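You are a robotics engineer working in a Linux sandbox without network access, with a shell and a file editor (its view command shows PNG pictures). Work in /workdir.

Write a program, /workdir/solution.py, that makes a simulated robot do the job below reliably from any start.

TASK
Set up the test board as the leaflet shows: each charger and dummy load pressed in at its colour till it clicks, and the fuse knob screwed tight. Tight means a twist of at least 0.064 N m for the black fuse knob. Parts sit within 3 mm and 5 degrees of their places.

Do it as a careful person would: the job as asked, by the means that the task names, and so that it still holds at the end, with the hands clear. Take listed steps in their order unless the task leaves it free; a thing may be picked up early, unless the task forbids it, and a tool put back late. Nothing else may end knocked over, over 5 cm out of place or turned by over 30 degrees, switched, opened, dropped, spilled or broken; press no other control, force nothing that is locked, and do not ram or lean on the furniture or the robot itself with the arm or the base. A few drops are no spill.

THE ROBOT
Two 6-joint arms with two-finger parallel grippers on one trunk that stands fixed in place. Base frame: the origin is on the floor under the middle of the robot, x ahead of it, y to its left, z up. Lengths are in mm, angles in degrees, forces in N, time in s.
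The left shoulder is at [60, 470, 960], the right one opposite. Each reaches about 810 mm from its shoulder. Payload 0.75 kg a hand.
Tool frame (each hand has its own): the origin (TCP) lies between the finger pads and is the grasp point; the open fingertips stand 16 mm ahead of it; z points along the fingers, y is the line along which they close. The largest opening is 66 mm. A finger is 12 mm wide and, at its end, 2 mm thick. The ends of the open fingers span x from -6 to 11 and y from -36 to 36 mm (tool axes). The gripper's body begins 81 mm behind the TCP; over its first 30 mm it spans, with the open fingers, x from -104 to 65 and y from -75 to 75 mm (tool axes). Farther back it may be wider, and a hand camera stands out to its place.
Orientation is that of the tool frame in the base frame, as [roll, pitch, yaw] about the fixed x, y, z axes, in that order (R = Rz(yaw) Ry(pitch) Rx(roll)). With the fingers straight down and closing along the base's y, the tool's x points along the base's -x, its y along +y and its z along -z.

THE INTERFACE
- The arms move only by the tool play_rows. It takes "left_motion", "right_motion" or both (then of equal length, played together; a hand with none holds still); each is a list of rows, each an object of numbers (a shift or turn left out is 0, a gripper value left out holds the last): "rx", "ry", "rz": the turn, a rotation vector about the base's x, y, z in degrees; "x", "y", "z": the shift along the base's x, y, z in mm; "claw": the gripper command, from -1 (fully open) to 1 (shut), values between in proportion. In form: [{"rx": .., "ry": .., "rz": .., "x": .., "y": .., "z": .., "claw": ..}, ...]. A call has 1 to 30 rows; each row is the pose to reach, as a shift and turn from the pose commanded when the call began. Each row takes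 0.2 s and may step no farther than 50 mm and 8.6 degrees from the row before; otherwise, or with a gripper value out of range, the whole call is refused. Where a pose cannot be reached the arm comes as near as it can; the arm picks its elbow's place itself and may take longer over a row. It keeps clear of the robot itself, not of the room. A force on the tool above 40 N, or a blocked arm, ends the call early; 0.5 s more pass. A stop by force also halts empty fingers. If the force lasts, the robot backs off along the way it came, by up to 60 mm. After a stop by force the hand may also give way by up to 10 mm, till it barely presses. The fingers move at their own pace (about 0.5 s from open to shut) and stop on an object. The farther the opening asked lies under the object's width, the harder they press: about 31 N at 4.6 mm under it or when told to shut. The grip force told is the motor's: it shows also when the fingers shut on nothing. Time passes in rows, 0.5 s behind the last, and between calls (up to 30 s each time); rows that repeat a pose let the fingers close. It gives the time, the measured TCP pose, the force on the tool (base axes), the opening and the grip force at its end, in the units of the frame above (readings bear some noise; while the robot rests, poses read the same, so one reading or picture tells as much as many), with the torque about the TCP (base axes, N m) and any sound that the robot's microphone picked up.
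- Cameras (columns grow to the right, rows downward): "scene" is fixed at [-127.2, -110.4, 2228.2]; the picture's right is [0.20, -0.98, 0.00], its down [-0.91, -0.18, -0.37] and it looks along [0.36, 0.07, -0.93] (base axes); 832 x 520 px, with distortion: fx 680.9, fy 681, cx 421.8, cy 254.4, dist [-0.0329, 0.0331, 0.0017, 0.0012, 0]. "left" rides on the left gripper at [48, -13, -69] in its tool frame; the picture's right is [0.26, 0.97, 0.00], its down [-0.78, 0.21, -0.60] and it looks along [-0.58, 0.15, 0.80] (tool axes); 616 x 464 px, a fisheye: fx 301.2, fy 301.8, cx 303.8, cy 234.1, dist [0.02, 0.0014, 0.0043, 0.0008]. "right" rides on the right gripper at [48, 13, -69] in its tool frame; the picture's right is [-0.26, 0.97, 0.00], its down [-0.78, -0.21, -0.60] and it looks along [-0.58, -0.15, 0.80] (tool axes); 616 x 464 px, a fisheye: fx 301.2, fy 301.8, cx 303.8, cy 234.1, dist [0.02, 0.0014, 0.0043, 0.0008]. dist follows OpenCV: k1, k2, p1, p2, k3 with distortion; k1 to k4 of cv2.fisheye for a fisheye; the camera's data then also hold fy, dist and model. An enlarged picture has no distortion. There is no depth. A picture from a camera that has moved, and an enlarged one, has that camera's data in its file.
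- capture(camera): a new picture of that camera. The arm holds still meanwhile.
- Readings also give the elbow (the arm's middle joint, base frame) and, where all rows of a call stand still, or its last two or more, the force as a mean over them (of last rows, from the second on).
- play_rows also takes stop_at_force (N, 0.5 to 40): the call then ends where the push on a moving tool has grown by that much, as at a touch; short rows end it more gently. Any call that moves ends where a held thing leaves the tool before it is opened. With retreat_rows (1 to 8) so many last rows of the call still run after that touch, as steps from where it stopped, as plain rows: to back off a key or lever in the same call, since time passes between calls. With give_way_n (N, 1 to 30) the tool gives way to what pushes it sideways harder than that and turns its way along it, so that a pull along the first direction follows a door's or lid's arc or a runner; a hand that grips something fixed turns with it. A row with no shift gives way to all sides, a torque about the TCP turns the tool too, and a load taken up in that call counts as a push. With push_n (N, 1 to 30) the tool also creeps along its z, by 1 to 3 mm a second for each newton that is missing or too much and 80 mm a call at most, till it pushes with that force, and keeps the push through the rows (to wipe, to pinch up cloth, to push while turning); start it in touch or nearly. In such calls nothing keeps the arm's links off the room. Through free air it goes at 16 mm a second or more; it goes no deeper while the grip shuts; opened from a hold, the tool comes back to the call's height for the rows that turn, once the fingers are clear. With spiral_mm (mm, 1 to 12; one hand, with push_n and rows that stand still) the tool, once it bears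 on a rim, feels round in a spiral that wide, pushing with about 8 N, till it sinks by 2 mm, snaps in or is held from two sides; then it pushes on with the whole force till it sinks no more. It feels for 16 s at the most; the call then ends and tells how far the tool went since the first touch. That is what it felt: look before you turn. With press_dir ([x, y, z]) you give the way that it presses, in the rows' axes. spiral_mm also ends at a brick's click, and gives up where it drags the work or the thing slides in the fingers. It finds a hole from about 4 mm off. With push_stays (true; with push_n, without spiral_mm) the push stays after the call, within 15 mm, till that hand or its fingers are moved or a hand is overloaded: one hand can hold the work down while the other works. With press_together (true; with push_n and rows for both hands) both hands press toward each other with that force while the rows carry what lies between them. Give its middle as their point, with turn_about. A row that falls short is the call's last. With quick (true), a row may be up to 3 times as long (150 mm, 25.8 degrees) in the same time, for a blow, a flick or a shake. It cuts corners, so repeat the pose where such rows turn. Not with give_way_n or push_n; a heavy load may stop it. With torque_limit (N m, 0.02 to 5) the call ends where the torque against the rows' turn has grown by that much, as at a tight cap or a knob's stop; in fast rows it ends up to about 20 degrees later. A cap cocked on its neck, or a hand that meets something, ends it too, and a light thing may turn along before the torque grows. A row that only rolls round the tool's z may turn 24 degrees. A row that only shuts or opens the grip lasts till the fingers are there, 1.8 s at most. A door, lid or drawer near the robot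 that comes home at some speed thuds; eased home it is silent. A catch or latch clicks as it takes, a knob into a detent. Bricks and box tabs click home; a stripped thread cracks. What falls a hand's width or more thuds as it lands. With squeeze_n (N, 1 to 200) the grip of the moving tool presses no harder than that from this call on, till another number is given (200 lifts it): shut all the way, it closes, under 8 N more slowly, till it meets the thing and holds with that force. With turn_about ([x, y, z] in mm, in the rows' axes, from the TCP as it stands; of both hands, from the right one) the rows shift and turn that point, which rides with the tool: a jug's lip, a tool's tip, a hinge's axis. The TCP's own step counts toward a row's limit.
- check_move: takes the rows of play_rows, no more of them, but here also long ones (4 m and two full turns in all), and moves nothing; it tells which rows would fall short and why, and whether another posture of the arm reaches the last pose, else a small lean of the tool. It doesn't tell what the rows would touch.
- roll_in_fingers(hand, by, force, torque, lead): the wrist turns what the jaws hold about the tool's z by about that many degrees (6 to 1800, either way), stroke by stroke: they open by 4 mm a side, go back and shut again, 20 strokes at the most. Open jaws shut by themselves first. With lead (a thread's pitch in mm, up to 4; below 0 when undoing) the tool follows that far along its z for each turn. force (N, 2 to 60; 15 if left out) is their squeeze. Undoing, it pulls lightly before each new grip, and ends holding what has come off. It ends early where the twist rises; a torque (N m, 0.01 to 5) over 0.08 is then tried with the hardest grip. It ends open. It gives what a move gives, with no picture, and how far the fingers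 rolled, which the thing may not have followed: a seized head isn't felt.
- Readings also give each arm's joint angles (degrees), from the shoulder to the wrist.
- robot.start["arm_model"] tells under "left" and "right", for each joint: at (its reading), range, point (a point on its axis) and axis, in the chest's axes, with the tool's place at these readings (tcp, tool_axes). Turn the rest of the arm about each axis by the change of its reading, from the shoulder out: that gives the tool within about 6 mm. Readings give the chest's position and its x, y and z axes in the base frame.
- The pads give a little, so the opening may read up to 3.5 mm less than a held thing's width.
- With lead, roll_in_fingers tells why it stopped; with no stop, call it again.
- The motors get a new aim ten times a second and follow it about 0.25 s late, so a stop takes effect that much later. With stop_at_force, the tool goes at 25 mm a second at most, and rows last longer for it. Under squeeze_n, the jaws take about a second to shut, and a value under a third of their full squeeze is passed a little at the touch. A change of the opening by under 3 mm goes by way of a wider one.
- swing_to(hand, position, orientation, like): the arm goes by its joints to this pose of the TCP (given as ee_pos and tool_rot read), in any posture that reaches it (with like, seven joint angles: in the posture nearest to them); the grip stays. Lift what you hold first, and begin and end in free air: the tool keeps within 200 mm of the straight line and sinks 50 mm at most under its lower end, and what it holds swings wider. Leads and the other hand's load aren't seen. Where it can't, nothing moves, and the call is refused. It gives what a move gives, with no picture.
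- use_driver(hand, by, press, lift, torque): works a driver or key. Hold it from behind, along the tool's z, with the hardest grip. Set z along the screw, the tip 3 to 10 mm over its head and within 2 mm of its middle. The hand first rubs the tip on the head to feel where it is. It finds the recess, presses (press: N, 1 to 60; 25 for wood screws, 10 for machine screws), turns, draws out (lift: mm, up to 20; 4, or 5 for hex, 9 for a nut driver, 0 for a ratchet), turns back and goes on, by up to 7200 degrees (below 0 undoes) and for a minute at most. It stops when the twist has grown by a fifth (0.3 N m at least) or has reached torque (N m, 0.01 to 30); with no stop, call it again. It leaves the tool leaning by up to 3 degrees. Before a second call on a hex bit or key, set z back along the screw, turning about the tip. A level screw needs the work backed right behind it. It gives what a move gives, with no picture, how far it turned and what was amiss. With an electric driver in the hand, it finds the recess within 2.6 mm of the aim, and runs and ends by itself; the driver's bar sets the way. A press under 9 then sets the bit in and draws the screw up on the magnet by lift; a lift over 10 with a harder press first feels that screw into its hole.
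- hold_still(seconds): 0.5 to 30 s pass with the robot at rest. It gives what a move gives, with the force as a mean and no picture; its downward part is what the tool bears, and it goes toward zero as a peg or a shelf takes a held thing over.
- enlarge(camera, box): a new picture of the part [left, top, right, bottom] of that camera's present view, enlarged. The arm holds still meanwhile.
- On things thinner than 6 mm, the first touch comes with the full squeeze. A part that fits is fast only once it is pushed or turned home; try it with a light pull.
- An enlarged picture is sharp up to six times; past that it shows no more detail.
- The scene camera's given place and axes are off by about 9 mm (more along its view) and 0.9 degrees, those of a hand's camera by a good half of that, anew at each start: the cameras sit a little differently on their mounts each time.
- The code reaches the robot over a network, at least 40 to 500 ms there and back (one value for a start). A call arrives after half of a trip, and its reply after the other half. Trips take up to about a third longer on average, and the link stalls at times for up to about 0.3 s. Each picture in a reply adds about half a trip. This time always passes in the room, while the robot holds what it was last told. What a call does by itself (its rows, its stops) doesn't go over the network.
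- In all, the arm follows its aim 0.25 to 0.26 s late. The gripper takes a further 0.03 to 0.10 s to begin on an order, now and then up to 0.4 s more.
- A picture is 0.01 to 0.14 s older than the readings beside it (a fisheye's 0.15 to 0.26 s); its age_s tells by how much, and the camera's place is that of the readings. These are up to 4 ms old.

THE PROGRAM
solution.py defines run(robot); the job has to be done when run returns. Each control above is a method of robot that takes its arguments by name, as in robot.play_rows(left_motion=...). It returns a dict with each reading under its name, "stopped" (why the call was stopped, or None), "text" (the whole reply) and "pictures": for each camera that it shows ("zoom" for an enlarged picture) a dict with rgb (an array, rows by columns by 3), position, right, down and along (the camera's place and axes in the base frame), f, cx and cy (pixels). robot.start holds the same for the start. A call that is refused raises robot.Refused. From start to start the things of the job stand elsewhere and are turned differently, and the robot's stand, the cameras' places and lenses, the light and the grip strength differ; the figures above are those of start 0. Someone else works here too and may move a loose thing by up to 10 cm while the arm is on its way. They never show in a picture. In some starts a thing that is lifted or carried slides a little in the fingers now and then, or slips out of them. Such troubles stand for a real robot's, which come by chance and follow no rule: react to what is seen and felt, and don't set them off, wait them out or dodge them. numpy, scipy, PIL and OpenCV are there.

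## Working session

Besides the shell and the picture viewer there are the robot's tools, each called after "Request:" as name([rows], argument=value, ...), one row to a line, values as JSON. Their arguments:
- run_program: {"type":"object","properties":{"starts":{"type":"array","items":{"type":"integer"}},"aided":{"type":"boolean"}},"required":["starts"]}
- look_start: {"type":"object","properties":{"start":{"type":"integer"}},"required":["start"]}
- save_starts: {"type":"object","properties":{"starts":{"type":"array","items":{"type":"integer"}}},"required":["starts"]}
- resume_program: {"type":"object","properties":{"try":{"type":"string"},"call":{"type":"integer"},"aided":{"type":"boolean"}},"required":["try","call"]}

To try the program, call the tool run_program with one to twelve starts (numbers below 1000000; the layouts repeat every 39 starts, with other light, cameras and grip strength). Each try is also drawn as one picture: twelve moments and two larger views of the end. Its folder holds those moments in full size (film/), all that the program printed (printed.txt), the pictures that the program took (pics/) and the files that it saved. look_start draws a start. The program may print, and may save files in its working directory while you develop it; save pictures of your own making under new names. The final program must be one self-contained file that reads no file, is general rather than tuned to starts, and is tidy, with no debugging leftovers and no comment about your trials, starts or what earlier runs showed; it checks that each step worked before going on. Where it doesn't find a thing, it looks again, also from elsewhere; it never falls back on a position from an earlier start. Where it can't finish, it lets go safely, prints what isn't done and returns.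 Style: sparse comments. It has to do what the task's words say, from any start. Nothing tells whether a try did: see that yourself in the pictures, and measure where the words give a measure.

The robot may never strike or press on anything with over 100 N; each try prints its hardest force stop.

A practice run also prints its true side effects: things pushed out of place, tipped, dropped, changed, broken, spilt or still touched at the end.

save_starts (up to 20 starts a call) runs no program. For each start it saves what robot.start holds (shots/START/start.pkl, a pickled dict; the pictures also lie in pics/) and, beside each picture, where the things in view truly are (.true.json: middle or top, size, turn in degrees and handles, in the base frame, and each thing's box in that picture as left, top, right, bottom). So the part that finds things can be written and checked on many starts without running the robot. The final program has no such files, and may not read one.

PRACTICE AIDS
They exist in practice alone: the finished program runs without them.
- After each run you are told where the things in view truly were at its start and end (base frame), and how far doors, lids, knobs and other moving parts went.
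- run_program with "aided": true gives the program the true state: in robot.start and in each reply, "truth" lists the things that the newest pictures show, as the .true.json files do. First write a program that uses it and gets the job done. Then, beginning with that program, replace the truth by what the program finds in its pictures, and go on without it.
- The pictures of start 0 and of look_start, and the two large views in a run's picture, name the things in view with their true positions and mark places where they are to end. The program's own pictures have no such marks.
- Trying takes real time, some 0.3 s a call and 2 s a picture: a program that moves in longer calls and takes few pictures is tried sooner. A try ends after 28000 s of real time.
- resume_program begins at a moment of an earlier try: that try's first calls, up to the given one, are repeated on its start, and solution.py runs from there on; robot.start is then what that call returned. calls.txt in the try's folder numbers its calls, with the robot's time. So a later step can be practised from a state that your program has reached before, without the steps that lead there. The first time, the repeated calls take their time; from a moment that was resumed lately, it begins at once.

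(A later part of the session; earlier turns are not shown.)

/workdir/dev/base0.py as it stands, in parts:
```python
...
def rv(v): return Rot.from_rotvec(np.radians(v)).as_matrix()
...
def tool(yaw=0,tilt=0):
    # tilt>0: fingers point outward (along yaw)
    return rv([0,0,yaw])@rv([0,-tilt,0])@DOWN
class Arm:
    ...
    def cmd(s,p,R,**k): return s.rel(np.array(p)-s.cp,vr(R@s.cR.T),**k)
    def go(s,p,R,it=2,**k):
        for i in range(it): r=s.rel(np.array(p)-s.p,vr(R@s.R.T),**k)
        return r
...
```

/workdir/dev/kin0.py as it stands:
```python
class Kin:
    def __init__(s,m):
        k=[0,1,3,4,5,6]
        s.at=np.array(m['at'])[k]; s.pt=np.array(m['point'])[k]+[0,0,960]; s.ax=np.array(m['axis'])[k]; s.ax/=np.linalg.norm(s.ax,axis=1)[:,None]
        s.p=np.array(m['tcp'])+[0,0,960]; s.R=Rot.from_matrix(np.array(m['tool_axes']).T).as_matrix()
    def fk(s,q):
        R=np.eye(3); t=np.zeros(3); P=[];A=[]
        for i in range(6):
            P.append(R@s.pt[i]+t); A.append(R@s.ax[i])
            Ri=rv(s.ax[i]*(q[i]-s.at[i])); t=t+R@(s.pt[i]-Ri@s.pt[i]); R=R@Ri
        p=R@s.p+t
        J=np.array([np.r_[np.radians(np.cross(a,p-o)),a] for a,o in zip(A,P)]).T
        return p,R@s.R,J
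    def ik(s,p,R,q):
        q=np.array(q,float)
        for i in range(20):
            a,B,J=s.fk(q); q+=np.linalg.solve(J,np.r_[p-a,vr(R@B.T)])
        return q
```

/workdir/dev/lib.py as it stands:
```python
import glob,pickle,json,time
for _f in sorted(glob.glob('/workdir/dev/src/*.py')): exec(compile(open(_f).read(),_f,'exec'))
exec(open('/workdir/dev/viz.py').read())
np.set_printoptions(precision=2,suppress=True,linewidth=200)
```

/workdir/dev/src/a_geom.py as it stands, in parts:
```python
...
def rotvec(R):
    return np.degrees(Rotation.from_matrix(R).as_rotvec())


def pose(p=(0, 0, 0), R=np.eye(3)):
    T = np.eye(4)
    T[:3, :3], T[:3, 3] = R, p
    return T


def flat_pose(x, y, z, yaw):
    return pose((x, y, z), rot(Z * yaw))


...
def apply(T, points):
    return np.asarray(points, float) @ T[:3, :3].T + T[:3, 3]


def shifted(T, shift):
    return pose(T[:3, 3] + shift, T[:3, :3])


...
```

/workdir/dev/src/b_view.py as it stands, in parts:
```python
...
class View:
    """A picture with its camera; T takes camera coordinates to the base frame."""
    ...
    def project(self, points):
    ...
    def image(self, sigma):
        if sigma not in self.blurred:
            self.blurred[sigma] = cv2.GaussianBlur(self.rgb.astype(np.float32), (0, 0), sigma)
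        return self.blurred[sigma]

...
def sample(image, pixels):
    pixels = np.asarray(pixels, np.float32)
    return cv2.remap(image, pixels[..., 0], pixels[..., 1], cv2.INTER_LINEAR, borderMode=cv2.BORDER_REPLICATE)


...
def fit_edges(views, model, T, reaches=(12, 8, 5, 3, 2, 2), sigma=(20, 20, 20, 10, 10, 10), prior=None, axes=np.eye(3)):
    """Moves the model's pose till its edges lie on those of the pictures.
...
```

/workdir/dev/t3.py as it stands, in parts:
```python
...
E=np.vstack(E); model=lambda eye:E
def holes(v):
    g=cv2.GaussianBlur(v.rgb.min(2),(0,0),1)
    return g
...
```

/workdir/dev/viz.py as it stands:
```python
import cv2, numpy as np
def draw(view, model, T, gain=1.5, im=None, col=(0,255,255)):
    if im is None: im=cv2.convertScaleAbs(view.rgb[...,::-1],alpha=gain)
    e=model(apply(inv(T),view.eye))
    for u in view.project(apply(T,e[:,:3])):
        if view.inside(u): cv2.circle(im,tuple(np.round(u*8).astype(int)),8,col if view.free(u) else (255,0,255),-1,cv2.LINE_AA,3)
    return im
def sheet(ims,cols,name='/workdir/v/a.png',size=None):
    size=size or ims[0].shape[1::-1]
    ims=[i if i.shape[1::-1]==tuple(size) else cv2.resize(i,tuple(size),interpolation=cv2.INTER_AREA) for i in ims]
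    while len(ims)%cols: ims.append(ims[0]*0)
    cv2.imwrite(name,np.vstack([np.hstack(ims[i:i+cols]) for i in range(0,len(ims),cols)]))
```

View /workdir/v/a.png

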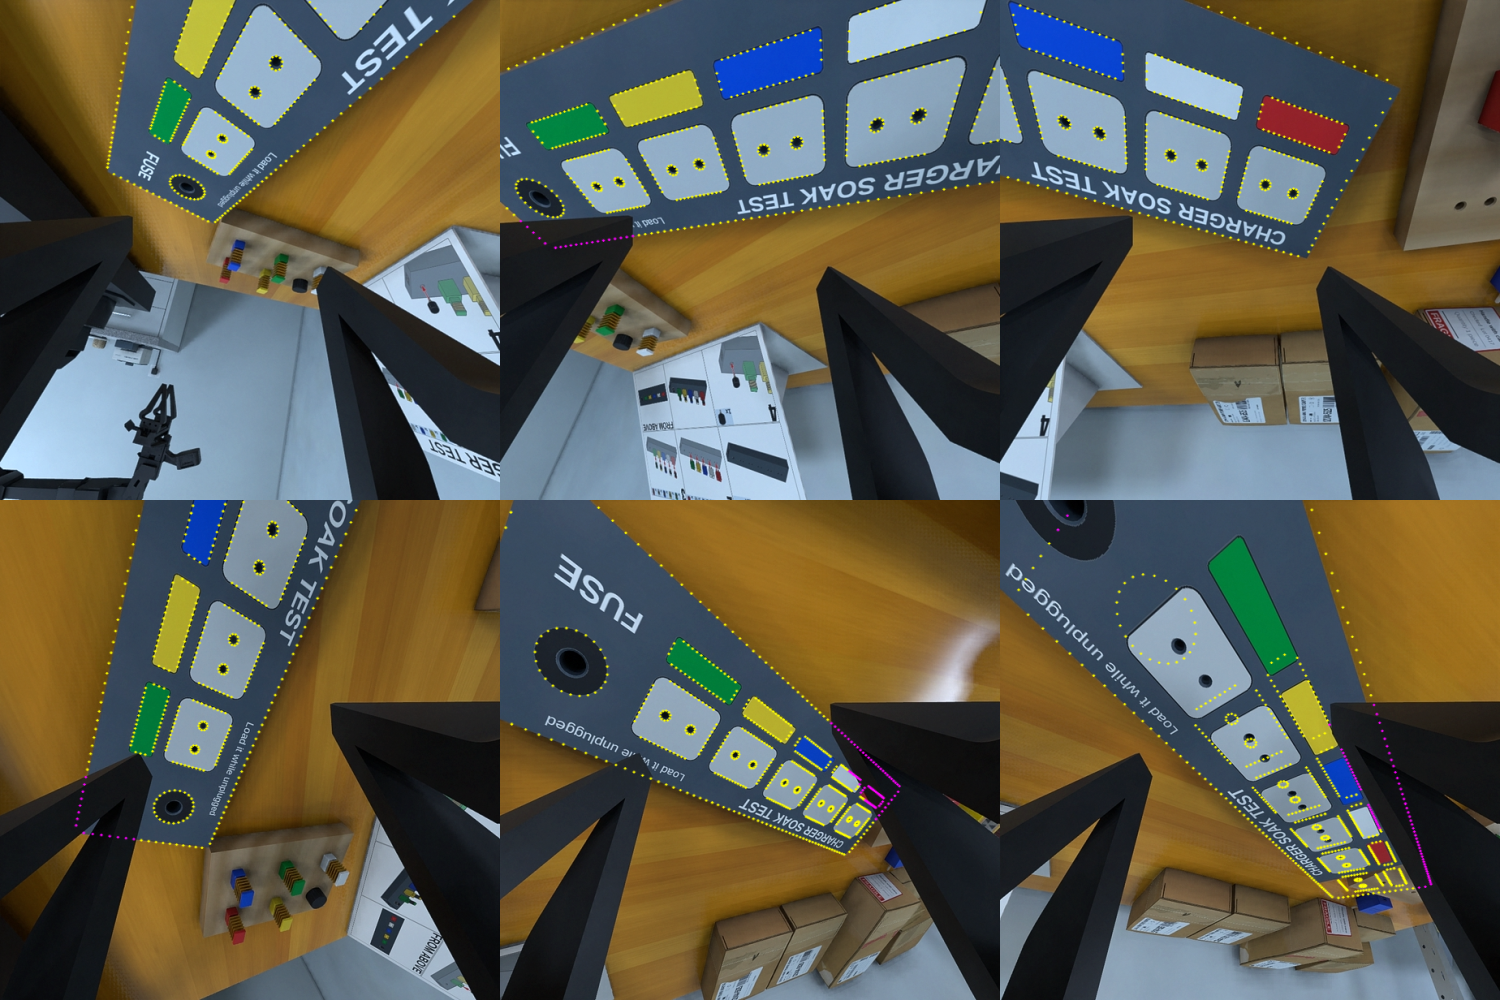

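```bash
cd /workdir/dev; cat > t4.py <<'E'
exec(open('lib.py').read()); exec(open('base0.py').read()); exec(open('kin0.py').read())
from scipy.optimize import least_squares
res=pickle.load(open('cal.pkl','rb'))
def grav(K,q):
    R=np.eye(3); t=np.zeros(3); P=[];A=[]
    for i in range(6):
        P.append(R@K.pt[i]+t); A.append(R@K.ax[i])
        Ri=rv(K.ax[i]*(q[i]-K.at[i])); t=t+R@(K.pt[i]-Ri@K.pt[i]); R=R@Ri
    p=R@K.p+t
    M=[(1,(P[1]+P[2])/2,.8),(2,P[2],.4),(2,(P[2]+P[4])/2,.5),(3,P[4],.3),(5,P[4]+(p-P[4])*.45,.7)]
    return np.array([sum(np.cross((c-P[j])/1000,[0,0,-9.8*m])@A[j] for k,c,m in M if k>=j) for j in range(6)])
for s in res:
    am=pickle.load(open(f'../runs/007_start{s}/log.pkl','rb'))[2]
    for side in SIDES:
        K=Kin(am[side]); D=[]; prev=None
        for o,B,T,n,sh,_ in res[s]:
            if o['side']!=side or sh<.8: continue
            v=View(o['pic']); Tt=pose(o['p'],o['R']); q=K.ik(o['p'],o['R'],o['q'][[0,1,3,4,5,6]])
            qc=K.ik(o['cp'],o['cR'],q)
            D.append((q,grav(K,q),inv(Tt)@v.T,B@inv(T)@v.T,Tt,qc-q))
        for name,use in (('joints+cam',[1,0,0]),('+grav',[1,1,0]),('+grav+base',[1,1,1])):
            def r(x,raw=False):
                out=[]
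                for q,g,C,Tc,Tt,e in D:
                    p,R,_=K.fk(q+x[:6]+x[6:12]*g*use[1])
                    W=pose(x[18:21]*[1,1,use[2]],rot(x[21:24]*[use[2],use[2],1]))
                    M=W@pose(p,R)@C@pose(x[12:15],rot(x[15:18]))
                    out.append(np.r_[M[:3,3]-Tc[:3,3],3*rotvec(M[:3,:3]@Tc[:3,:3].T)])
                if raw: return np.array(out)
                return np.r_[np.ravel(out),x/np.r_[[3]*6,[1]*6,[4]*3,[.5]*3,2,2,2,.4,.4,.4]*.5]
            x=least_squares(r,np.zeros(24)).x; e=r(x,True)
            print(s,side,name,len(D),'rms',e[:,:3].std(0),e[:,3:].std(0)/3,'q',x[:6],'g',x[6:12],'cam',x[12:18])
        if s==0: print(e)
E
python3 t4.py
```

```text
0 left joints+cam 14 rms [1.52 1.15 0.91] [0.36 0.49 0.23] q [-1.96 -0.18  1.05  1.92  1.5   0.11] g [ 0.  0.  0. -0. -0.  0.] cam [ 5.72  2.89  1.79 -0.42  0.26  0.08]
0 left +grav 14 rms [1.52 1.12 0.87] [0.3  0.5  0.19] q [-1.96 -1.18  1.74  1.93  1.55  0.18] g [-0.    0.12 -0.15 -0.36 -1.66  0.01] cam [ 5.84  2.89  1.53 -0.42  0.29  0.1 ]
0 left +grav+base 14 rms [1.46 0.88 0.64] [0.32 0.44 0.08] q [-0.3  -0.94  0.17  1.58  1.16  0.09] g [-0.    0.06  0.21 -0.36 -1.07  0.  ] cam [ 5.69  1.89  2.77 -0.59  0.22  0.09]
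[[ 1.35  0.11  1.16  0.23  1.53 -0.07]
 [ 0.62  0.01 -0.05 -0.08  0.49 -0.19]
 [-0.5  -0.72 -0.24  0.27  0.41 -0.15]
 [-1.41  0.54 -0.69 -0.8  -1.33 -0.41]
 [-0.34 -1.2  -0.46  0.78  0.31  0.03]
 [ 1.45 -0.36 -0.28  0.98  0.27  0.07]
 [-0.97 -0.26 -1.08  0.23 -1.01 -0.06]
 [ 0.95  0.54 -0.35  0.25  0.43 -0.04]
 [ 0.17 -1.07  0.54  0.36  1.1  -0.26]
 [ 1.63 -0.9   0.75  1.37  0.61 -0.18]
 [-3.67  2.24 -0.74 -2.76 -3.82 -0.44]
 [ 0.6   0.76 -0.12 -0.22 -0.24 -0.25]
 [-1.42  0.62  0.65 -0.76 -0.91  0.52]
 [ 1.63 -0.34  0.62 -0.01  1.19 -0.43]]
0 right joints+cam 9 rms [2.08 1.31 1.85] [0.32 0.63 0.29] q [ 1.46 -0.39  0.49 -1.85 -3.   -1.79] g [ 0.  0.  0.  0. -0.  0.] cam [ 4.93  4.81  6.48  0.49  0.08 -0.15]
0 right +grav 9 rms [2.   1.35 1.77] [0.32 0.64 0.25] q [ 1.44  0.53  3.17 -1.78 -2.82 -1.97] g [ 0.   -0.07 -0.86  0.28  0.55 -0.  ] cam [ 4.94  5.1   6.34  0.47  0.08 -0.14]
0 right +grav+base 9 rms [1.77 1.14 1.08] [0.34 0.65 0.15] q [ 3.35 -1.18  1.1  -3.07 -2.71 -1.33] g [-0.    0.03 -0.2  -0.12 -0.18 -0.  ] cam [ 5.01  6.05  5.21  0.45 -0.07 -0.21]
[[-0.15 -1.63 -1.41  1.82  0.2   0.76]
 [-2.94  2.53 -0.61 -1.53 -3.23  0.46]
 [-0.38  0.53 -0.28 -0.25 -0.3   0.1 ]
 [ 0.66  0.41  2.57 -0.82  0.92  0.08]
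 [ 0.17 -0.23  0.02 -0.45 -0.86  0.68]
 [ 3.8  -1.39  0.39  1.43  4.13 -0.04]
 [ 0.78  0.18 -0.94 -0.06  0.94 -0.19]
 [ 0.26 -0.32  0.56 -0.61  0.31 -0.65]
 [-1.93 -0.32 -0.32  0.28 -1.9  -0.36]]
2 left joints+cam 14 rms [1.54 1.63 1.18] [0.6  0.47 0.28] q [-1.07 -0.03  0.72  2.82 -0.42  1.57] g [-0.  0. -0.  0.  0.  0.] cam [ -5.08   7.08 -11.16  -0.36  -0.25  -0.13]
2 left +grav 14 rms [1.55 1.6  1.09] [0.49 0.48 0.22] q [-1.05 -1.09  3.8   2.79 -0.3   1.71] g [ 0.    0.11 -0.8  -0.64 -2.58  0.  ] cam [ -5.02   7.02 -11.61  -0.34  -0.22  -0.11]
2 left +grav+base 14 rms [1.49 1.46 0.88] [0.47 0.49 0.15] q [ 0.38 -0.74  1.95  2.34 -0.56  1.64] g [ 0.    0.05 -0.34 -0.7  -2.18  0.  ] cam [ -5.24   6.57 -11.03  -0.47  -0.23  -0.12]
2 right joints+cam 14 rms [2.66 2.14 1.42] [0.73 0.87 0.18] q [ 0.55 -0.07 -0.09 -1.08 -1.04  1.17] g [ 0. -0. -0.  0. -0. -0.] cam [-3.39 -1.63 -1.09  0.08  0.44  0.32]
2 right +grav 14 rms [2.67 2.14 1.43] [0.72 0.87 0.18] q [ 0.54  0.08 -0.33 -1.07 -1.    1.16] g [ 0.   -0.02  0.08  0.65  0.06  0.  ] cam [-3.36 -1.9  -0.74  0.06  0.45  0.33]
2 right +grav+base 14 rms [2.55 2.02 1.18] [0.72 0.89 0.13] q [ 2.   -1.12  0.33 -1.96 -0.69  1.43] g [-0.    0.03 -0.11  0.32  0.33  0.01] cam [-3.51 -1.41 -1.33  0.02  0.38  0.29]
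12 left joints+cam 12 rms [1.11 3.28 1.43] [0.9  0.38 0.44] q [ 0.03  0.27  0.28 -1.54 -0.71  1.48] g [-0. -0. -0.  0.  0. -0.] cam [ 1.79  1.06  1.36 -0.67 -0.08 -0.31]
12 left +grav 12 rms [1.1  3.31 1.35] [0.89 0.37 0.43] q [-0.04 -0.15 -1.17 -1.52 -0.75  1.47] g [-0.    0.03  0.49  0.17 -0.38 -0.01] cam [ 1.83  0.92  1.54 -0.69 -0.1  -0.3 ]
12 left +grav+base 12 rms [0.89 2.65 0.56] [0.89 0.28 0.13] q [-0.92  1.2   0.8  -0.16 -1.71  1.12] g [ 0.    0.   -0.09  0.84 -0.37 -0.  ] cam [ 1.81 -2.17  5.01 -0.82 -0.21 -0.32]
12 right joints+cam 12 rms [1.62 2.3  2.96] [0.89 0.56 0.47] q [ 0.28  1.18 -2.4   1.92 -1.44  5.63] g [-0.  0.  0.  0. -0.  0.] cam [ 2.43 -1.44  8.29  0.76 -0.82 -0.46]
12 right +grav 12 rms [1.78 2.01 2.05] [0.85 0.49 0.5 ] q [ 0.26  9.22 -2.58  2.27 -1.33  5.24] g [ 0.   -0.76 -0.22 -1.63  0.56  0.02] cam [ 2.53  0.11  6.87  0.79 -0.88 -0.56]
12 right +grav+base 12 rms [1.61 1.74 1.58] [0.78 0.51 0.4 ] q [ 1.31  4.19  0.38  1.15 -0.64  5.24] g [ 0.   -0.41 -0.62 -1.7  -0.27  0.02] cam [ 2.57  2.01  5.01  0.8  -1.02 -0.63]
```

```bash
cd /workdir/dev; cat > e4.py <<'E'
def run(robot):
    np.set_printoptions(precision=2,suppress=True,linewidth=200)
    out=[]
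    arm=Arm(robot,'left'); K=Kin(robot.start['arm_model']['left'])
    arm.go([400,160,900],tool(-42,0),it=1); arm.go([400,140,850],tool(-42,0),it=2)
    qc=K.ik(arm.cp,arm.cR,arm.q[[0,1,3,4,5,6]])
    def step(j,d,pic=True):
        qc[j]+=d; p,R,_=K.fk(qc); arm.cmd(p,R,n=2,hold=1)
        z=robot.enlarge(camera='left',box=[110,10,500,400])['pictures']['zoom'] if pic else None
        out.append(dict(j=j,pic=z,p=arm.p,R=arm.R,q=arm.q,qc=qc.copy(),f=arm.f,t=arm.log[-1]['t']))
    for j in range(6):
        step(j,-2 if j in(1,2) else 2)
        sg=-1 if j in (1,2) else 1
        for d in [-.6,-.6,-.6,-.6,-1,.6,.6,.6,.6,1]: step(j,d*sg)
        step(j,-2*sg,False)
    pickle.dump((out,robot.start['arm_model']),open('log.pkl','wb'))
E
cat base0.py kin0.py e4.py > ../solution.py
```

```text
(no output)
```

Request:
run_program(starts=[0])

```text
start 0: the program ran to its end; ended at 142 s after 141 calls; force stops 0; side effects: none; picture: runs/008_start0/film.png
truly, at the start (base frame, mm): test board middle [406.0, 100.0, 772.0], turned -117.0 degrees; red charger middle [460.0, 366.0, 788.0], turned -90.0 degrees; red dummy load middle [387.0, -234.0, 792.0], turned -101.0 degrees; white charger middle [356.0, 508.0, 762.0], turned 87.0 degrees; white dummy load middle [529.0, -191.0, 792.0], turned -101.0 degrees; blue charger middle [622.0, 448.0, 762.0], turned 88.0 degrees; blue dummy load middle [399.0, -167.0, 792.0], turned -101.0 degrees; yellow charger middle [462.0, 521.0, 762.0], turned 148.0 degrees; yellow dummy load middle [452.0, -246.0, 792.0], turned -101.0 degrees; green charger middle [394.0, 366.0, 788.0], turned -90.0 degrees; green dummy load middle [464.0, -179.0, 792.0], turned -101.0 degrees; black fuse knob middle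 [517.0, -258.0, 775.0], turned -101.0 degrees; charger block middle [460.0, 400.0, 763.0], turned -90.0 degrees; free end of the full spare tape roll middle [274.0, 790.0, 984.0], turned to 0.0 degrees (shut -10.0, open 178.0); packing tape roll middle [535.0, 604.0, 774.0], turned -77.0 degrees; full spare tape roll middle [260.0, 850.0, 984.0], turned -90.0 degrees
truly, at the end (base frame, mm): test board middle [406.0, 100.0, 772.0], turned -117.0 degrees; red charger middle [460.0, 366.0, 788.0], turned -90.0 degrees; red dummy load middle [387.0, -234.0, 792.0], turned -101.0 degrees; white charger middle [356.0, 508.0, 762.0], turned 87.0 degrees; white dummy load middle [529.0, -191.0, 792.0], turned -101.0 degrees; blue charger middle [622.0, 448.0, 762.0], turned 88.0 degrees; blue dummy load middle [399.0, -167.0, 792.0], turned -101.0 degrees; yellow charger middle [462.0, 521.0, 762.0], turned 148.0 degrees; yellow dummy load middle [452.0, -246.0, 792.0], turned -101.0 degrees; green charger middle [394.0, 366.0, 788.0], turned -90.0 degrees; green dummy load middle [464.0, -179.0, 792.0], turned -101.0 degrees; black fuse knob middle [517.0, -258.0, 775.0], turned -101.0 degrees; charger block middle [460.0, 400.0, 763.0], turned -90.0 degrees; load block middle [458.0, -212.0, 763.0], turned -101.0 degrees; gashed adapter box lid middle [786.0, 149.0, 798.0], turned to -0.0 degrees (shut 0.0, open 170.0); gashed adapter box middle [786.0, 145.0, 774.0], turned -92.0 degrees
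truly, parts that move: free end of the full spare tape roll turns from -10 (shut) to 178 (open) degrees: 0 at the start, 0 to 0 on the way, 0 at the end; gashed adapter box lid turns from 0 (shut) to 170 (open) degrees: -0 at the start, -0 to -0 on the way, -0 at the end
```

```bash
cd /workdir/dev; cat > t5.py <<'E'
exec(open('lib.py').read()); exec(open('base0.py').read()); exec(open('kin0.py').read())
src=open('t3.py').read(); exec(src[src.index('SX='):src.index('def holes')])
import glob
out,am=pickle.load(open(sorted(glob.glob('../runs/*_start0/log.pkl'))[-1],'rb')); K=Kin(am['left'])
B=flat_pose(406,100,795,-117); last=None; lj=None
for o in out:
    if o['pic'] is None: continue
    v=View(o['pic']); v.hidden=cv2.dilate(cv2.morphologyEx((v.image(1.5).max(2)<.33*np.percentile(v.rgb.max(2),80)).astype(np.uint8),cv2.MORPH_OPEN,np.ones((25,25))),np.ones((7,7)))
    f=max([fit_edges([v],model,shifted(B if last is None else last,[dx,dy,0]),reaches=(30,20,12,8,5,3,2,2),sigma=(30,30,15,5,5,5)) for dx,dy in ([(0,0)] if last is not None else itertools.product((-12,0,12),repeat=2))],key=lambda f:f.count); last=f.T
    Tt=B@inv(f.T)@pose(o['p'],o['R']); q0=o['q'][[0,1,3,4,5,6]]
    qm=K.ik(o['p'],o['R'],q0); qt=K.ik(Tt[:3,3],Tt[:3,:3],q0); j=o['j']
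    if j!=lj: ref=(o['qc'],qm,qt); lj=j
    print(j,'%.2f cmd %.2f read %.2f true %.2f'%(f.share,(o['qc']-ref[0])[j],(qm-ref[1])[j],(qt-ref[2])[j]),'true-read',(qt-ref[2])-(qm-ref[1]),'f',o['f'],o['t'])
E
python3 t5.py
```

```text
0 0.91 cmd 0.00 read 0.00 true 0.00 true-read [0. 0. 0. 0. 0. 0.] f [-3.3  3.9  0.6] [ 0.01  0.02 -0.07]
0 0.91 cmd -0.60 read -0.12 true -0.16 true-read [-0.04  0.    0.08  0.01 -0.1  -0.03] f [-6.3  7.1  0. ] [ 0.   -0.08 -0.02]
0 0.90 cmd -1.20 read -0.82 true -0.84 true-read [-0.02  0.02  0.02  0.05 -0.01 -0.05] f [-7.3  7.4  0.2] [ 0.01 -0.11 -0.04]
0 0.90 cmd -1.80 read -1.44 true -1.43 true-read [ 0.01  0.    0.02 -0.   -0.03  0.03] f [ 0.4 -0.6  2.2] [-0.03 -0.12 -0.04]
0 0.90 cmd -2.40 read -2.05 true -2.06 true-read [-0.01 -0.    0.06  0.03 -0.06 -0.01] f [-2.7  0.9  0.3] [-0.02 -0.09 -0.02]
0 0.89 cmd -3.40 read -3.11 true -3.08 true-read [ 0.03  0.02  0.04 -0.   -0.09  0.02] f [-2.8  1.9  0.4] [-0.02 -0.13 -0.02]
0 0.89 cmd -2.80 read -3.08 true -3.05 true-read [ 0.03  0.03  0.03 -0.01 -0.08  0.02] f [-1.8  0.9  0.6] [ 0.04 -0.06  0.03]
0 0.90 cmd -2.20 read -2.37 true -2.39 true-read [-0.02  0.07 -0.04  0.01 -0.   -0.02] f [-0.3  0.   0.8] [-0.01  0.13 -0.03]
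0 0.90 cmd -1.60 read -1.84 true -1.82 true-read [ 0.02  0.03  0.06  0.03 -0.08  0.02] f [-1.5  1.   0.8] [-0.02 -0.13 -0.06]
0 0.91 cmd -1.00 read -1.26 true -1.27 true-read [-0.01  0.02  0.02  0.02 -0.02 -0.02] f [0.4 0.1 1.1] [ 0.08 -0.07  0.07]
0 0.90 cmd 0.00 read -0.31 true -0.33 true-read [-0.03  0.02  0.07  0.02 -0.09 -0.02] f [-0.4  1.6  0.4] [ 0.   -0.11 -0.04]
1 0.89 cmd 0.00 read 0.00 true 0.00 true-read [0. 0. 0. 0. 0. 0.] f [ 2.3 -2.7 -5.2] [-0.03  0.    0.07]
1 0.89 cmd 0.60 read -0.15 true -0.21 true-read [-0.01 -0.06  0.    0.03 -0.05 -0.01] f [-3.   2.4 -2.4] [-0.01 -0.08  0.  ]
1 0.89 cmd 1.20 read -0.16 true -0.23 true-read [-0.01 -0.06 -0.01  0.03 -0.03 -0.  ] f [-5.5  2.8  0.5] [ 0.   -0.11  0.03]
1 0.90 cmd 1.80 read 0.08 true 0.10 true-read [-0.02  0.01 -0.07  0.04 -0.03 -0.03] f [-3.3  2.4  1. ] [-0.11 -0.03  0.08]
1 0.90 cmd 2.40 read 0.65 true 0.57 true-read [ 0.02 -0.08  0.06 -0.02 -0.12  0.03] f [-0.6  0.   3.7] [ 0.    0.09 -0.04]
1 0.90 cmd 3.40 read 1.77 true 1.70 true-read [-0.03 -0.07  0.    0.05 -0.02 -0.07] f [-4.3  2.5  2.6] [-0.05 -0.07  0.07]
1 0.92 cmd 2.80 read 1.79 true 1.68 true-read [-0.02 -0.11  0.05  0.05 -0.08 -0.05] f [ 2.6 -2.  -0.5] [0.15 0.03 0.03]
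1 0.90 cmd 2.20 read 1.79 true 1.73 true-read [-0.03 -0.07  0.    0.07 -0.02 -0.08] f [-1.6  0.3 -3.6] [-0.06 -0.07  0.02]
1 0.91 cmd 1.60 read 1.44 true 1.40 true-read [-0.01 -0.04 -0.02  0.01 -0.09 -0.03] f [ 3.6 -3.5 -3.8] [0.03 0.   0.01]
1 0.90 cmd 1.00 read 1.06 true 0.98 true-read [-0.01 -0.07  0.06  0.01 -0.13 -0.02] f [ 2.2 -1.4 -4.6] [-0.04 -0.11  0.05]
1 0.90 cmd -0.00 read -0.07 true -0.05 true-read [-0.03  0.02 -0.09  0.05 -0.01 -0.03] f [ 2.9 -3.5 -4.2] [-0.01 -0.1   0.02]
2 0.99 cmd 0.00 read 0.00 true 0.00 true-read [0. 0. 0. 0. 0. 0.] f [-7.1  7.6 -0.3] [-0.03  0.04  0.02]
2 0.99 cmd 0.60 read -0.00 true -0.10 true-read [-0.04  0.01 -0.1   0.07  0.18 -0.05] f [-2.   2.2  1.5] [-0.02 -0.08  0.05]
2 0.91 cmd 1.20 read 0.26 true 0.27 true-read [-0.03 -0.04  0.    0.03  0.07 -0.02] f [ 0.7 -2.   1.6] [ 0.02 -0.09  0.03]
2 0.90 cmd 1.80 read 0.74 true 0.79 true-read [-0.03 -0.1   0.05  0.03  0.08 -0.04] f [ 2.3 -2.1  2.5] [ 0.02 -0.13 -0.12]
2 0.90 cmd 2.40 read 1.37 true 1.52 true-read [-0.05 -0.15  0.15 -0.   -0.01 -0.04] f [ 0.5 -0.4  1.8] [-0.05 -0.07  0.04]
2 0.91 cmd 3.40 read 2.49 true 2.62 true-read [-0.08 -0.17  0.13  0.09  0.07 -0.14] f [ 2.9 -2.6  3. ] [0.04 0.06 0.02]
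2 0.90 cmd 2.80 read 2.36 true 2.55 true-read [-0.06 -0.2   0.19  0.05 -0.02 -0.08] f [-2.7  1.2  1. ] [0.05 0.07 0.05]
2 0.91 cmd 2.20 read 2.27 true 2.48 true-read [-0.04 -0.17  0.21  0.01 -0.07 -0.05] f [-6.1  6.3 -0.5] [ 0.06  0.03 -0.01]
2 0.91 cmd 1.60 read 1.53 true 1.75 true-read [-0.03 -0.18  0.22  0.   -0.08 -0.  ] f [-5.3  4.2 -0.6] [0.   0.11 0.01]
2 0.90 cmd 1.00 read 0.54 true 0.55 true-read [-0.03 -0.03  0.01  0.05  0.06 -0.03] f [-6.7  6.5  1. ] [0.09 0.06 0.03]
2 0.99 cmd 0.00 read -0.28 true -0.46 true-read [-0.06  0.05 -0.18  0.11  0.28 -0.12] f [-7.3  7.6 -0.2] [-0.1  -0.03  0.03]
3 0.91 cmd 0.00 read 0.00 true 0.00 true-read [0. 0. 0. 0. 0. 0.] f [ 2.5 -2.9  0.4] [ 0.09 -0.02 -0.14]
3 0.91 cmd -0.60 read -0.21 true -0.21 true-read [-0.06  0.04 -0.07 -0.    0.04 -0.04] f [ 2.7 -1.8  1.7] [ 0.03  0.1  -0.03]
3 0.91 cmd -1.20 read -0.76 true -0.76 true-read [-0.04 -0.    0.01  0.   -0.03 -0.04] f [-2.8  2.   1. ] [-0.09  0.01 -0.05]
3 0.90 cmd -1.80 read -1.56 true -1.59 true-read [-0.05  0.   -0.07 -0.03  0.02 -0.08] f [-0.3  1.5  0. ] [-0.1  -0.02 -0.03]
3 0.90 cmd -2.40 read -1.68 true -1.65 true-read [-0.07  0.01 -0.06  0.03  0.03 -0.1 ] f [ 3.3 -4.3  1.2] [-0.01  0.09  0.12]
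3 0.91 cmd -3.40 read -2.69 true -2.66 true-read [-0.08  0.03 -0.11  0.03  0.02 -0.13] f [ 3.8 -3.5  1.1] [0.04 0.08 0.08]
3 0.90 cmd -2.80 read -2.68 true -2.66 true-read [-0.08  0.02 -0.08  0.02  0.   -0.13] f [ 1.5 -3.   0.6] [-0.01 -0.07 -0.06]
3 0.90 cmd -2.20 read -2.10 true -2.17 true-read [-0.04 -0.02  0.   -0.07  0.02 -0.08] f [-2.8  1.5  0.5] [ 0.09  0.   -0.08]
3 0.91 cmd -1.60 read -1.56 true -1.53 true-read [-0.05 -0.03  0.01  0.03 -0.04 -0.07] f [-0.7  1.1  0.8] [-0.05 -0.08 -0.07]
3 0.91 cmd -1.00 read -0.77 true -0.76 true-read [-0.04 -0.02 -0.01  0.01  0.01 -0.02] f [0.5 0.  0.7] [ 0.04 -0.08 -0.04]
3 0.90 cmd 0.00 read 0.02 true 0.00 true-read [-0.03  0.01 -0.01 -0.02 -0.01 -0.01] f [ 0.8 -0.3  0.3] [ 0.03 -0.1  -0.09]
4 0.89 cmd 0.00 read 0.00 true 0.00 true-read [0. 0. 0. 0. 0. 0.] f [-2.6  2.  -0.1] [-0.1  -0.03  0.01]
4 0.90 cmd -0.60 read -0.45 true -0.59 true-read [-0.   -0.02  0.1  -0.05 -0.14  0.02] f [-5.5  5.4 -0.1] [-0.01 -0.02  0.  ]
4 0.91 cmd -1.20 read -0.98 true -1.00 true-read [ 0.02  0.04 -0.04 -0.01 -0.02  0.02] f [-3.6  3.1  0.6] [0.07 0.05 0.01]
4 0.90 cmd -1.80 read -1.80 true -1.94 true-read [ 0.07 -0.01  0.08 -0.09 -0.14  0.15] f [-0.8 -0.1  0.7] [ 0.06  0.07 -0.02]
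4 0.90 cmd -2.40 read -1.99 true -2.13 true-read [ 0.06 -0.03  0.08 -0.09 -0.13  0.14] f [-3.5  4.4  0. ] [0.02 0.02 0.03]
4 0.90 cmd -3.40 read -2.93 true -3.02 true-read [ 0.06  0.06 -0.05 -0.08 -0.09  0.14] f [-3.4  3.1  1.2] [ 0.01  0.12 -0.04]
4 0.90 cmd -2.80 read -3.06 true -3.14 true-read [ 0.06  0.05 -0.04 -0.08 -0.08  0.14] f [-0.1  0.6  0.5] [-0.03 -0.11  0.03]
4 0.90 cmd -2.20 read -2.47 true -2.55 true-read [ 0.06 -0.    0.02 -0.07 -0.08  0.13] f [ 2.1 -1.  -0.8] [-0.13  0.    0.04]
4 0.90 cmd -1.60 read -1.77 true -1.93 true-read [ 0.07  0.01  0.07 -0.07 -0.16  0.12] f [ 2.4 -0.8  0.8] [-0.02  0.03 -0.02]
4 0.90 cmd -1.00 read -1.19 true -1.29 true-read [ 0.01 -0.03  0.07 -0.06 -0.1   0.07] f [-1.2  1.2  0.9] [-0.11 -0.02  0.02]
4 0.91 cmd 0.00 read -0.04 true -0.03 true-read [-0.01  0.03 -0.01  0.02  0.01 -0.02] f [-1.3  1.5 -0.3] [-0.03 -0.1   0.04]
5 0.89 cmd 0.00 read 0.00 true 0.00 true-read [0. 0. 0. 0. 0. 0.] f [-1.8  2.1  0.2] [-0.1   0.   -0.01]
5 0.90 cmd -0.60 read -0.51 true -0.51 true-read [-0.   -0.02  0.03 -0.01 -0.02  0.01] f [-0.4  0.2  1.2] [-0.01  0.02 -0.03]
5 0.90 cmd -1.20 read -0.86 true -0.85 true-read [ 0.    0.05 -0.05 -0.02 -0.    0.  ] f [-4.4  4.5 -0.4] [-0.07 -0.12  0.03]
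5 0.91 cmd -1.80 read -1.21 true -1.17 true-read [ 0.02  0.03 -0.05 -0.01  0.04  0.03] f [ 3.  -3.1  0.6] [0.06 0.06 0.09]
5 0.91 cmd -2.40 read -1.92 true -1.88 true-read [ 0.02  0.07 -0.1  -0.03  0.03  0.04] f [-1.9  1.1 -0.1] [-0.03 -0.09  0.03]
5 0.90 cmd -3.40 read -2.49 true -2.50 true-read [-0.01  0.06 -0.11 -0.01  0.06 -0.01] f [-0.8  0.9  0.3] [-0.09  0.01  0.14]
5 0.90 cmd -2.80 read -2.59 true -2.61 true-read [-0.02  0.05 -0.1  -0.01  0.06 -0.02] f [-1.2  0.2  0.5] [-0.06  0.    0.06]
5 0.91 cmd -2.20 read -2.17 true -2.14 true-read [ 0.03  0.05 -0.07 -0.02  0.01  0.03] f [-1.   0.5 -0.4] [-0.11 -0.06 -0.03]
5 0.90 cmd -1.60 read -1.73 true -1.71 true-read [ 0.01  0.03 -0.06 -0.02  0.03  0.03] f [ 2.5 -2.4  0.4] [ 0.01  0.07 -0.06]
5 0.91 cmd -1.00 read -1.23 true -1.19 true-read [ 0.03  0.07 -0.16 -0.03  0.1   0.05] f [ 0.5 -1.2  0.8] [ 0.08  0.02 -0.06]
5 0.90 cmd 0.00 read -0.31 true -0.32 true-read [-0.01  0.02  0.03 -0.02 -0.06 -0.01] f [ 0.3  1.9 -0.6] [-0.08 -0.01 -0.06]
```

```bash
cd /workdir/dev
python3 - <<'E'
s=open('t4.py').read()
s=s.replace("(('joints+cam',[1,0,0]),('+grav',[1,1,0]),('+grav+base',[1,1,1]))","(('tanh .03',[1,.03,0]),('tanh .2',[1,.2,0]),)")
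s=s.replace("x[6:12]*g*use[1]","x[6:12]*np.tanh(g/use[1])").replace("        if s==0: print(e)","        if s==2: print(np.c_[e,[d[1][3:] for d in D]])")
exec(s)
E
cat > t6.py <<'E'
exec(open('lib.py').read())
S={}
for s in range(40):
    st=pickle.load(open(f'../shots/{s}/start.pkl','rb')); T={t['name']:t for t in json.load(open(f'../shots/{s}/pics/000_scene.true.json'))['things']}
    for cam in ('scene','left','right'):
        v=View(st['pictures'][cam]); hsv=cv2.cvtColor(v.image(1.)/255,cv2.COLOR_RGB2HSV); h,sa,va=hsv.transpose(2,0,1)
        L=np.log(v.image(1.)+3); u=np.stack([L[...,0]-L[...,1],L[...,2]-L[...,1],L[...,1]],-1)
        tab=(h>25)&(h<48)&(sa>.6)&(va>.15)
        if tab.sum()<3000: continue
        t=np.median(u[tab],0); S.setdefault('table',[]).append(t)
        S.setdefault('table-spread',[]).append(np.percentile(u[tab],97,0)-np.percentile(u[tab],3,0))
        for n,m in dict(red=((h>340)|(h<8))&(sa>.5),yellow=(h>50)&(h<75)&(sa>.5),green=(h>110)&(h<170)&(sa>.6),blue=(h>210)&(h<240)&(sa>.75)).items():
            m=cv2.erode((m&(va>.15)).astype(np.uint8),np.ones((3,3)))>0
            if m.sum()>20: S.setdefault(n,[]).append(np.median(u[m],0)); S.setdefault(n+'-table',[]).append(np.median(u[m],0)-t)
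        if cam=='scene':
            for n,k in (('board','test board'),('block','charger block')):
                b=T[k]; P=apply(flat_pose(*b['centre'][:2],b['foot_top_z'][1],b['yaw']),np.random.uniform(-1,1,(300,3))*[b['size'][0]*.4,b['size'][1]*.4,0])
                c=sample(u,v.project(P)[None])[0]; c=c[c[:,2]>t[2]-.7]
                if len(c)<150: continue
                if n=='block': S.setdefault(n+'-table',[]).append(np.median(c,0)-t)
                else:
                    w=c[(c[:,1]>0)&(c[:,1]<.5)]; w=w[np.argsort(w[:,2])]
                    S.setdefault('white-table',[]).append(np.median(w[-30:],0)-t); S.setdefault('white',[]).append(np.median(w[-30:],0)); S.setdefault('board-table',[]).append(np.median(w[20:60],0)-t)
for n,a in S.items(): print('%-14s'%n,len(a),'lo',np.percentile(a,3,0),'med',np.median(a,0),'hi',np.percentile(a,97,0))
E
python3 t6.py
```

```text
0 left tanh .03 14 rms [1.49 1.12 0.93] [0.35 0.51 0.21] q [-1.93 -0.12  0.92  1.92  1.55  0.13] g [ 0.   -0.01  0.1  -0.06 -0.11  0.25] cam [ 5.75  2.99  1.63 -0.41  0.28  0.08]
0 left tanh .2 14 rms [1.53 1.1  0.96] [0.3  0.51 0.2 ] q [-1.91 -0.11  0.94  1.93  1.62  0.16] g [-0.   -0.01  0.1  -0.12 -0.53  0.03] cam [ 5.8   3.08  1.46 -0.41  0.31  0.1 ]
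0 right tanh .03 9 rms [2.06 1.32 1.85] [0.31 0.64 0.29] q [ 1.46 -0.33  0.42 -1.86 -2.95 -1.79] g [ 0.   -0.04  0.05 -0.01 -0.05 -0.14] cam [ 4.92  4.85  6.42  0.49  0.08 -0.15]
0 right tanh .2 9 rms [2.08 1.3  1.86] [0.32 0.63 0.27] q [ 1.45 -0.41  0.49 -1.83 -3.03 -1.78] g [ 0.   -0.05  0.05  0.11  0.11 -0.02] cam [ 4.95  4.59  6.81  0.48  0.1  -0.13]
2 left tanh .03 14 rms [1.5  1.55 1.23] [0.59 0.49 0.25] q [-1.05 -0.01  0.66  2.84 -0.21  1.61] g [ 0.   -0.    0.07 -0.08 -0.32  0.05] cam [ -5.05   7.3  -11.35  -0.39  -0.23  -0.11]
2 left tanh .2 14 rms [1.53 1.58 1.23] [0.51 0.49 0.23] q [-1.02 -0.02  0.74  2.82 -0.15  1.69] g [-0.   -0.    0.08 -0.18 -1.    0.01] cam [ -4.98   7.4  -11.6   -0.37  -0.21  -0.09]
[[ 1.9  -0.62  2.18  1.4   2.4   0.48 -0.31  0.06  0.  ]
 [ 0.75 -0.9  -0.6   0.15  0.13  0.29 -0.04  0.2   0.  ]
 [-1.03 -2.   -0.06 -0.31 -0.52  0.11  0.01  0.11  0.  ]
 [-3.73  3.49 -1.2  -4.34 -3.53 -0.73 -0.11  0.08  0.  ]
 [ 0.13 -1.74  0.17  0.76  0.15  0.12  0.05  0.06  0.  ]
 [ 0.67 -0.13 -1.88  1.73 -1.3   0.14  0.12  0.16  0.  ]
 [-1.23 -0.28 -1.04  0.01 -1.28  0.69  0.17  0.04  0.  ]
 [ 1.38 -0.15 -2.1   1.74  0.23  0.97  0.11  0.29  0.  ]
 [-0.29 -2.15  1.41  0.6   0.71 -0.62  0.   -0.03 -0.  ]
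 [ 1.57  0.43  0.22 -0.09 -0.47  0.19 -0.21  0.17 -0.  ]
 [-1.8   0.73  0.06 -1.07 -2.24 -0.5   0.01  0.02 -0.  ]
 [-0.4   2.26 -0.6  -1.03 -0.93 -0.58 -0.24  0.13  0.  ]
 [-0.07  1.86  0.53 -1.52  0.1   1.24  0.26  0.05  0.  ]
 [ 1.97 -0.72  1.7   0.35  1.67 -1.31 -0.24  0.01  0.  ]]
2 right tanh .03 14 rms [2.59 2.2  1.42] [0.69 0.91 0.18] q [ 0.54 -0.13 -0.03 -1.1  -1.14  1.16] g [ 0.   -0.01 -0.    0.05  0.18  0.03] cam [-3.35 -1.95 -0.79  0.09  0.46  0.34]
2 right tanh .2 14 rms [2.67 2.14 1.42] [0.72 0.88 0.18] q [ 0.54 -0.15 -0.01 -1.08 -1.03  1.17] g [ 0.   -0.02 -0.    0.19  0.12  0.01] cam [-3.38 -1.99 -0.61  0.05  0.45  0.33]
[[-0.25 -0.06 -0.32  0.8  -0.06  0.76  0.03  0.04  0.  ]
 [-4.52  0.5  -3.76 -0.64 -3.68  0.84  0.14  0.09  0.  ]
 [-2.64  2.07 -0.66 -2.49 -2.52  0.11  0.01 -0.05  0.  ]
 [-3.12  4.74  0.36 -3.24 -4.65 -0.05 -0.21  0.07  0.  ]
 [ 1.5  -0.56  0.17  0.49  1.55 -0.51  0.03  0.09 -0.  ]
 [ 1.84 -0.12  0.64 -0.52  0.94 -0.98  0.06  0.32 -0.  ]
 [ 2.25 -1.81 -0.05  2.1   1.22  0.2  -0.    0.05  0.  ]
 [-3.85  0.52  2.51 -2.97 -4.48 -0.63 -0.01 -0.02  0.  ]
 [ 1.1  -1.89 -0.42  2.17  1.91  0.63  0.1   0.06 -0.  ]
 [-2.08  3.33  0.45 -2.62 -1.54  0.75  0.02  0.22 -0.  ]
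 [ 3.23 -3.37 -1.23  2.61  3.31 -0.15  0.01  0.12 -0.  ]
 [ 2.4  -0.9   2.14  1.67  2.05  0.17 -0.22  0.18 -0.  ]
 [ 3.88 -2.47  0.48  3.32  3.05 -0.06 -0.24  0.06 -0.  ]
 [ 0.18  0.22  0.18 -1.04  0.96 -0.28  0.17  0.22 -0.  ]]
12 left tanh .03 12 rms [1.07 3.31 1.45] [0.89 0.36 0.45] q [ 0.01  0.18  0.33 -1.51 -0.5   1.47] g [ 0.    0.02  0.04  0.06 -0.24 -0.19] cam [ 1.83  1.    1.52 -0.7  -0.08 -0.3 ]
12 left tanh .2 12 rms [1.08 3.29 1.45] [0.89 0.37 0.44] q [ 0.    0.18  0.35 -1.51 -0.63  1.46] g [ 0.    0.02  0.04  0.04 -0.27 -0.03] cam [ 1.85  1.05  1.38 -0.68 -0.07 -0.3 ]
12 right tanh .03 12 rms [1.59 2.27 2.91] [0.85 0.51 0.53] q [ 0.3   1.4  -2.56  1.99 -1.77  5.63] g [-0.    0.16 -0.28 -0.31  0.36  0.71] cam [ 2.47 -0.67  7.09  0.82 -0.86 -0.51]
12 right tanh .2 12 rms [1.5  2.24 2.88] [0.84 0.55 0.51] q [ 0.33  1.53 -2.81  2.03 -1.81  5.59] g [-0.    0.17 -0.31 -0.47  0.71  0.11] cam [ 2.47 -0.73  7.    0.86 -0.87 -0.51]
table          120 lo [ 0.23 -1.15  4.23] med [ 0.3  -1.03  4.44] hi [ 0.38 -0.94  4.72]
table-spread   120 lo [0.1  0.46 0.55] med [0.13 0.55 0.73] hi [0.16 0.74 0.93]
red            116 lo [ 1.05 -0.07  3.01] med [1.22 0.12 3.51] hi [1.36 0.2  3.82]
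red-table      116 lo [ 0.76  0.97 -1.36] med [ 0.91  1.15 -0.93] hi [ 1.04  1.25 -0.74]
yellow         109 lo [-0.02 -2.53  4.33] med [ 0.05 -1.23  4.64] hi [ 0.12 -1.05  5.14]
yellow-table   109 lo [-0.3  -1.48 -0.12] med [-0.25 -0.2   0.26] hi [-0.2   0.    0.58]
green          117 lo [-2.86 -0.81  4.22] med [-2.11 -0.67  4.53] hi [-1.52 -0.55  4.81]
green-table    117 lo [-3.21  0.23 -0.18] med [-2.39  0.36  0.11] hi [-1.81  0.49  0.25]
blue           105 lo [-1.69  0.72  3.77] med [-1.21  0.96  4.04] hi [-0.79  1.08  4.36]
blue-table     105 lo [-1.98  1.78 -0.69] med [-1.51  1.97 -0.4 ] hi [-1.1   2.14 -0.11]
white-table    38 lo [-0.46  1.07  0.41] med [-0.44  1.14  0.54] hi [-0.41  1.23  0.63]
white          38 lo [-0.2   0.05  4.62] med [-0.15  0.12  4.89] hi [-0.07  0.17  5.17]
board-table    38 lo [-0.58  1.17 -0.66] med [-0.56  1.25 -0.3 ] hi [-0.46  1.34 -0.13]
block-table    38 lo [-0.26  0.78 -0.2 ] med [-0.22  0.87  0.01] hi [-0.2   0.98  0.19]
```

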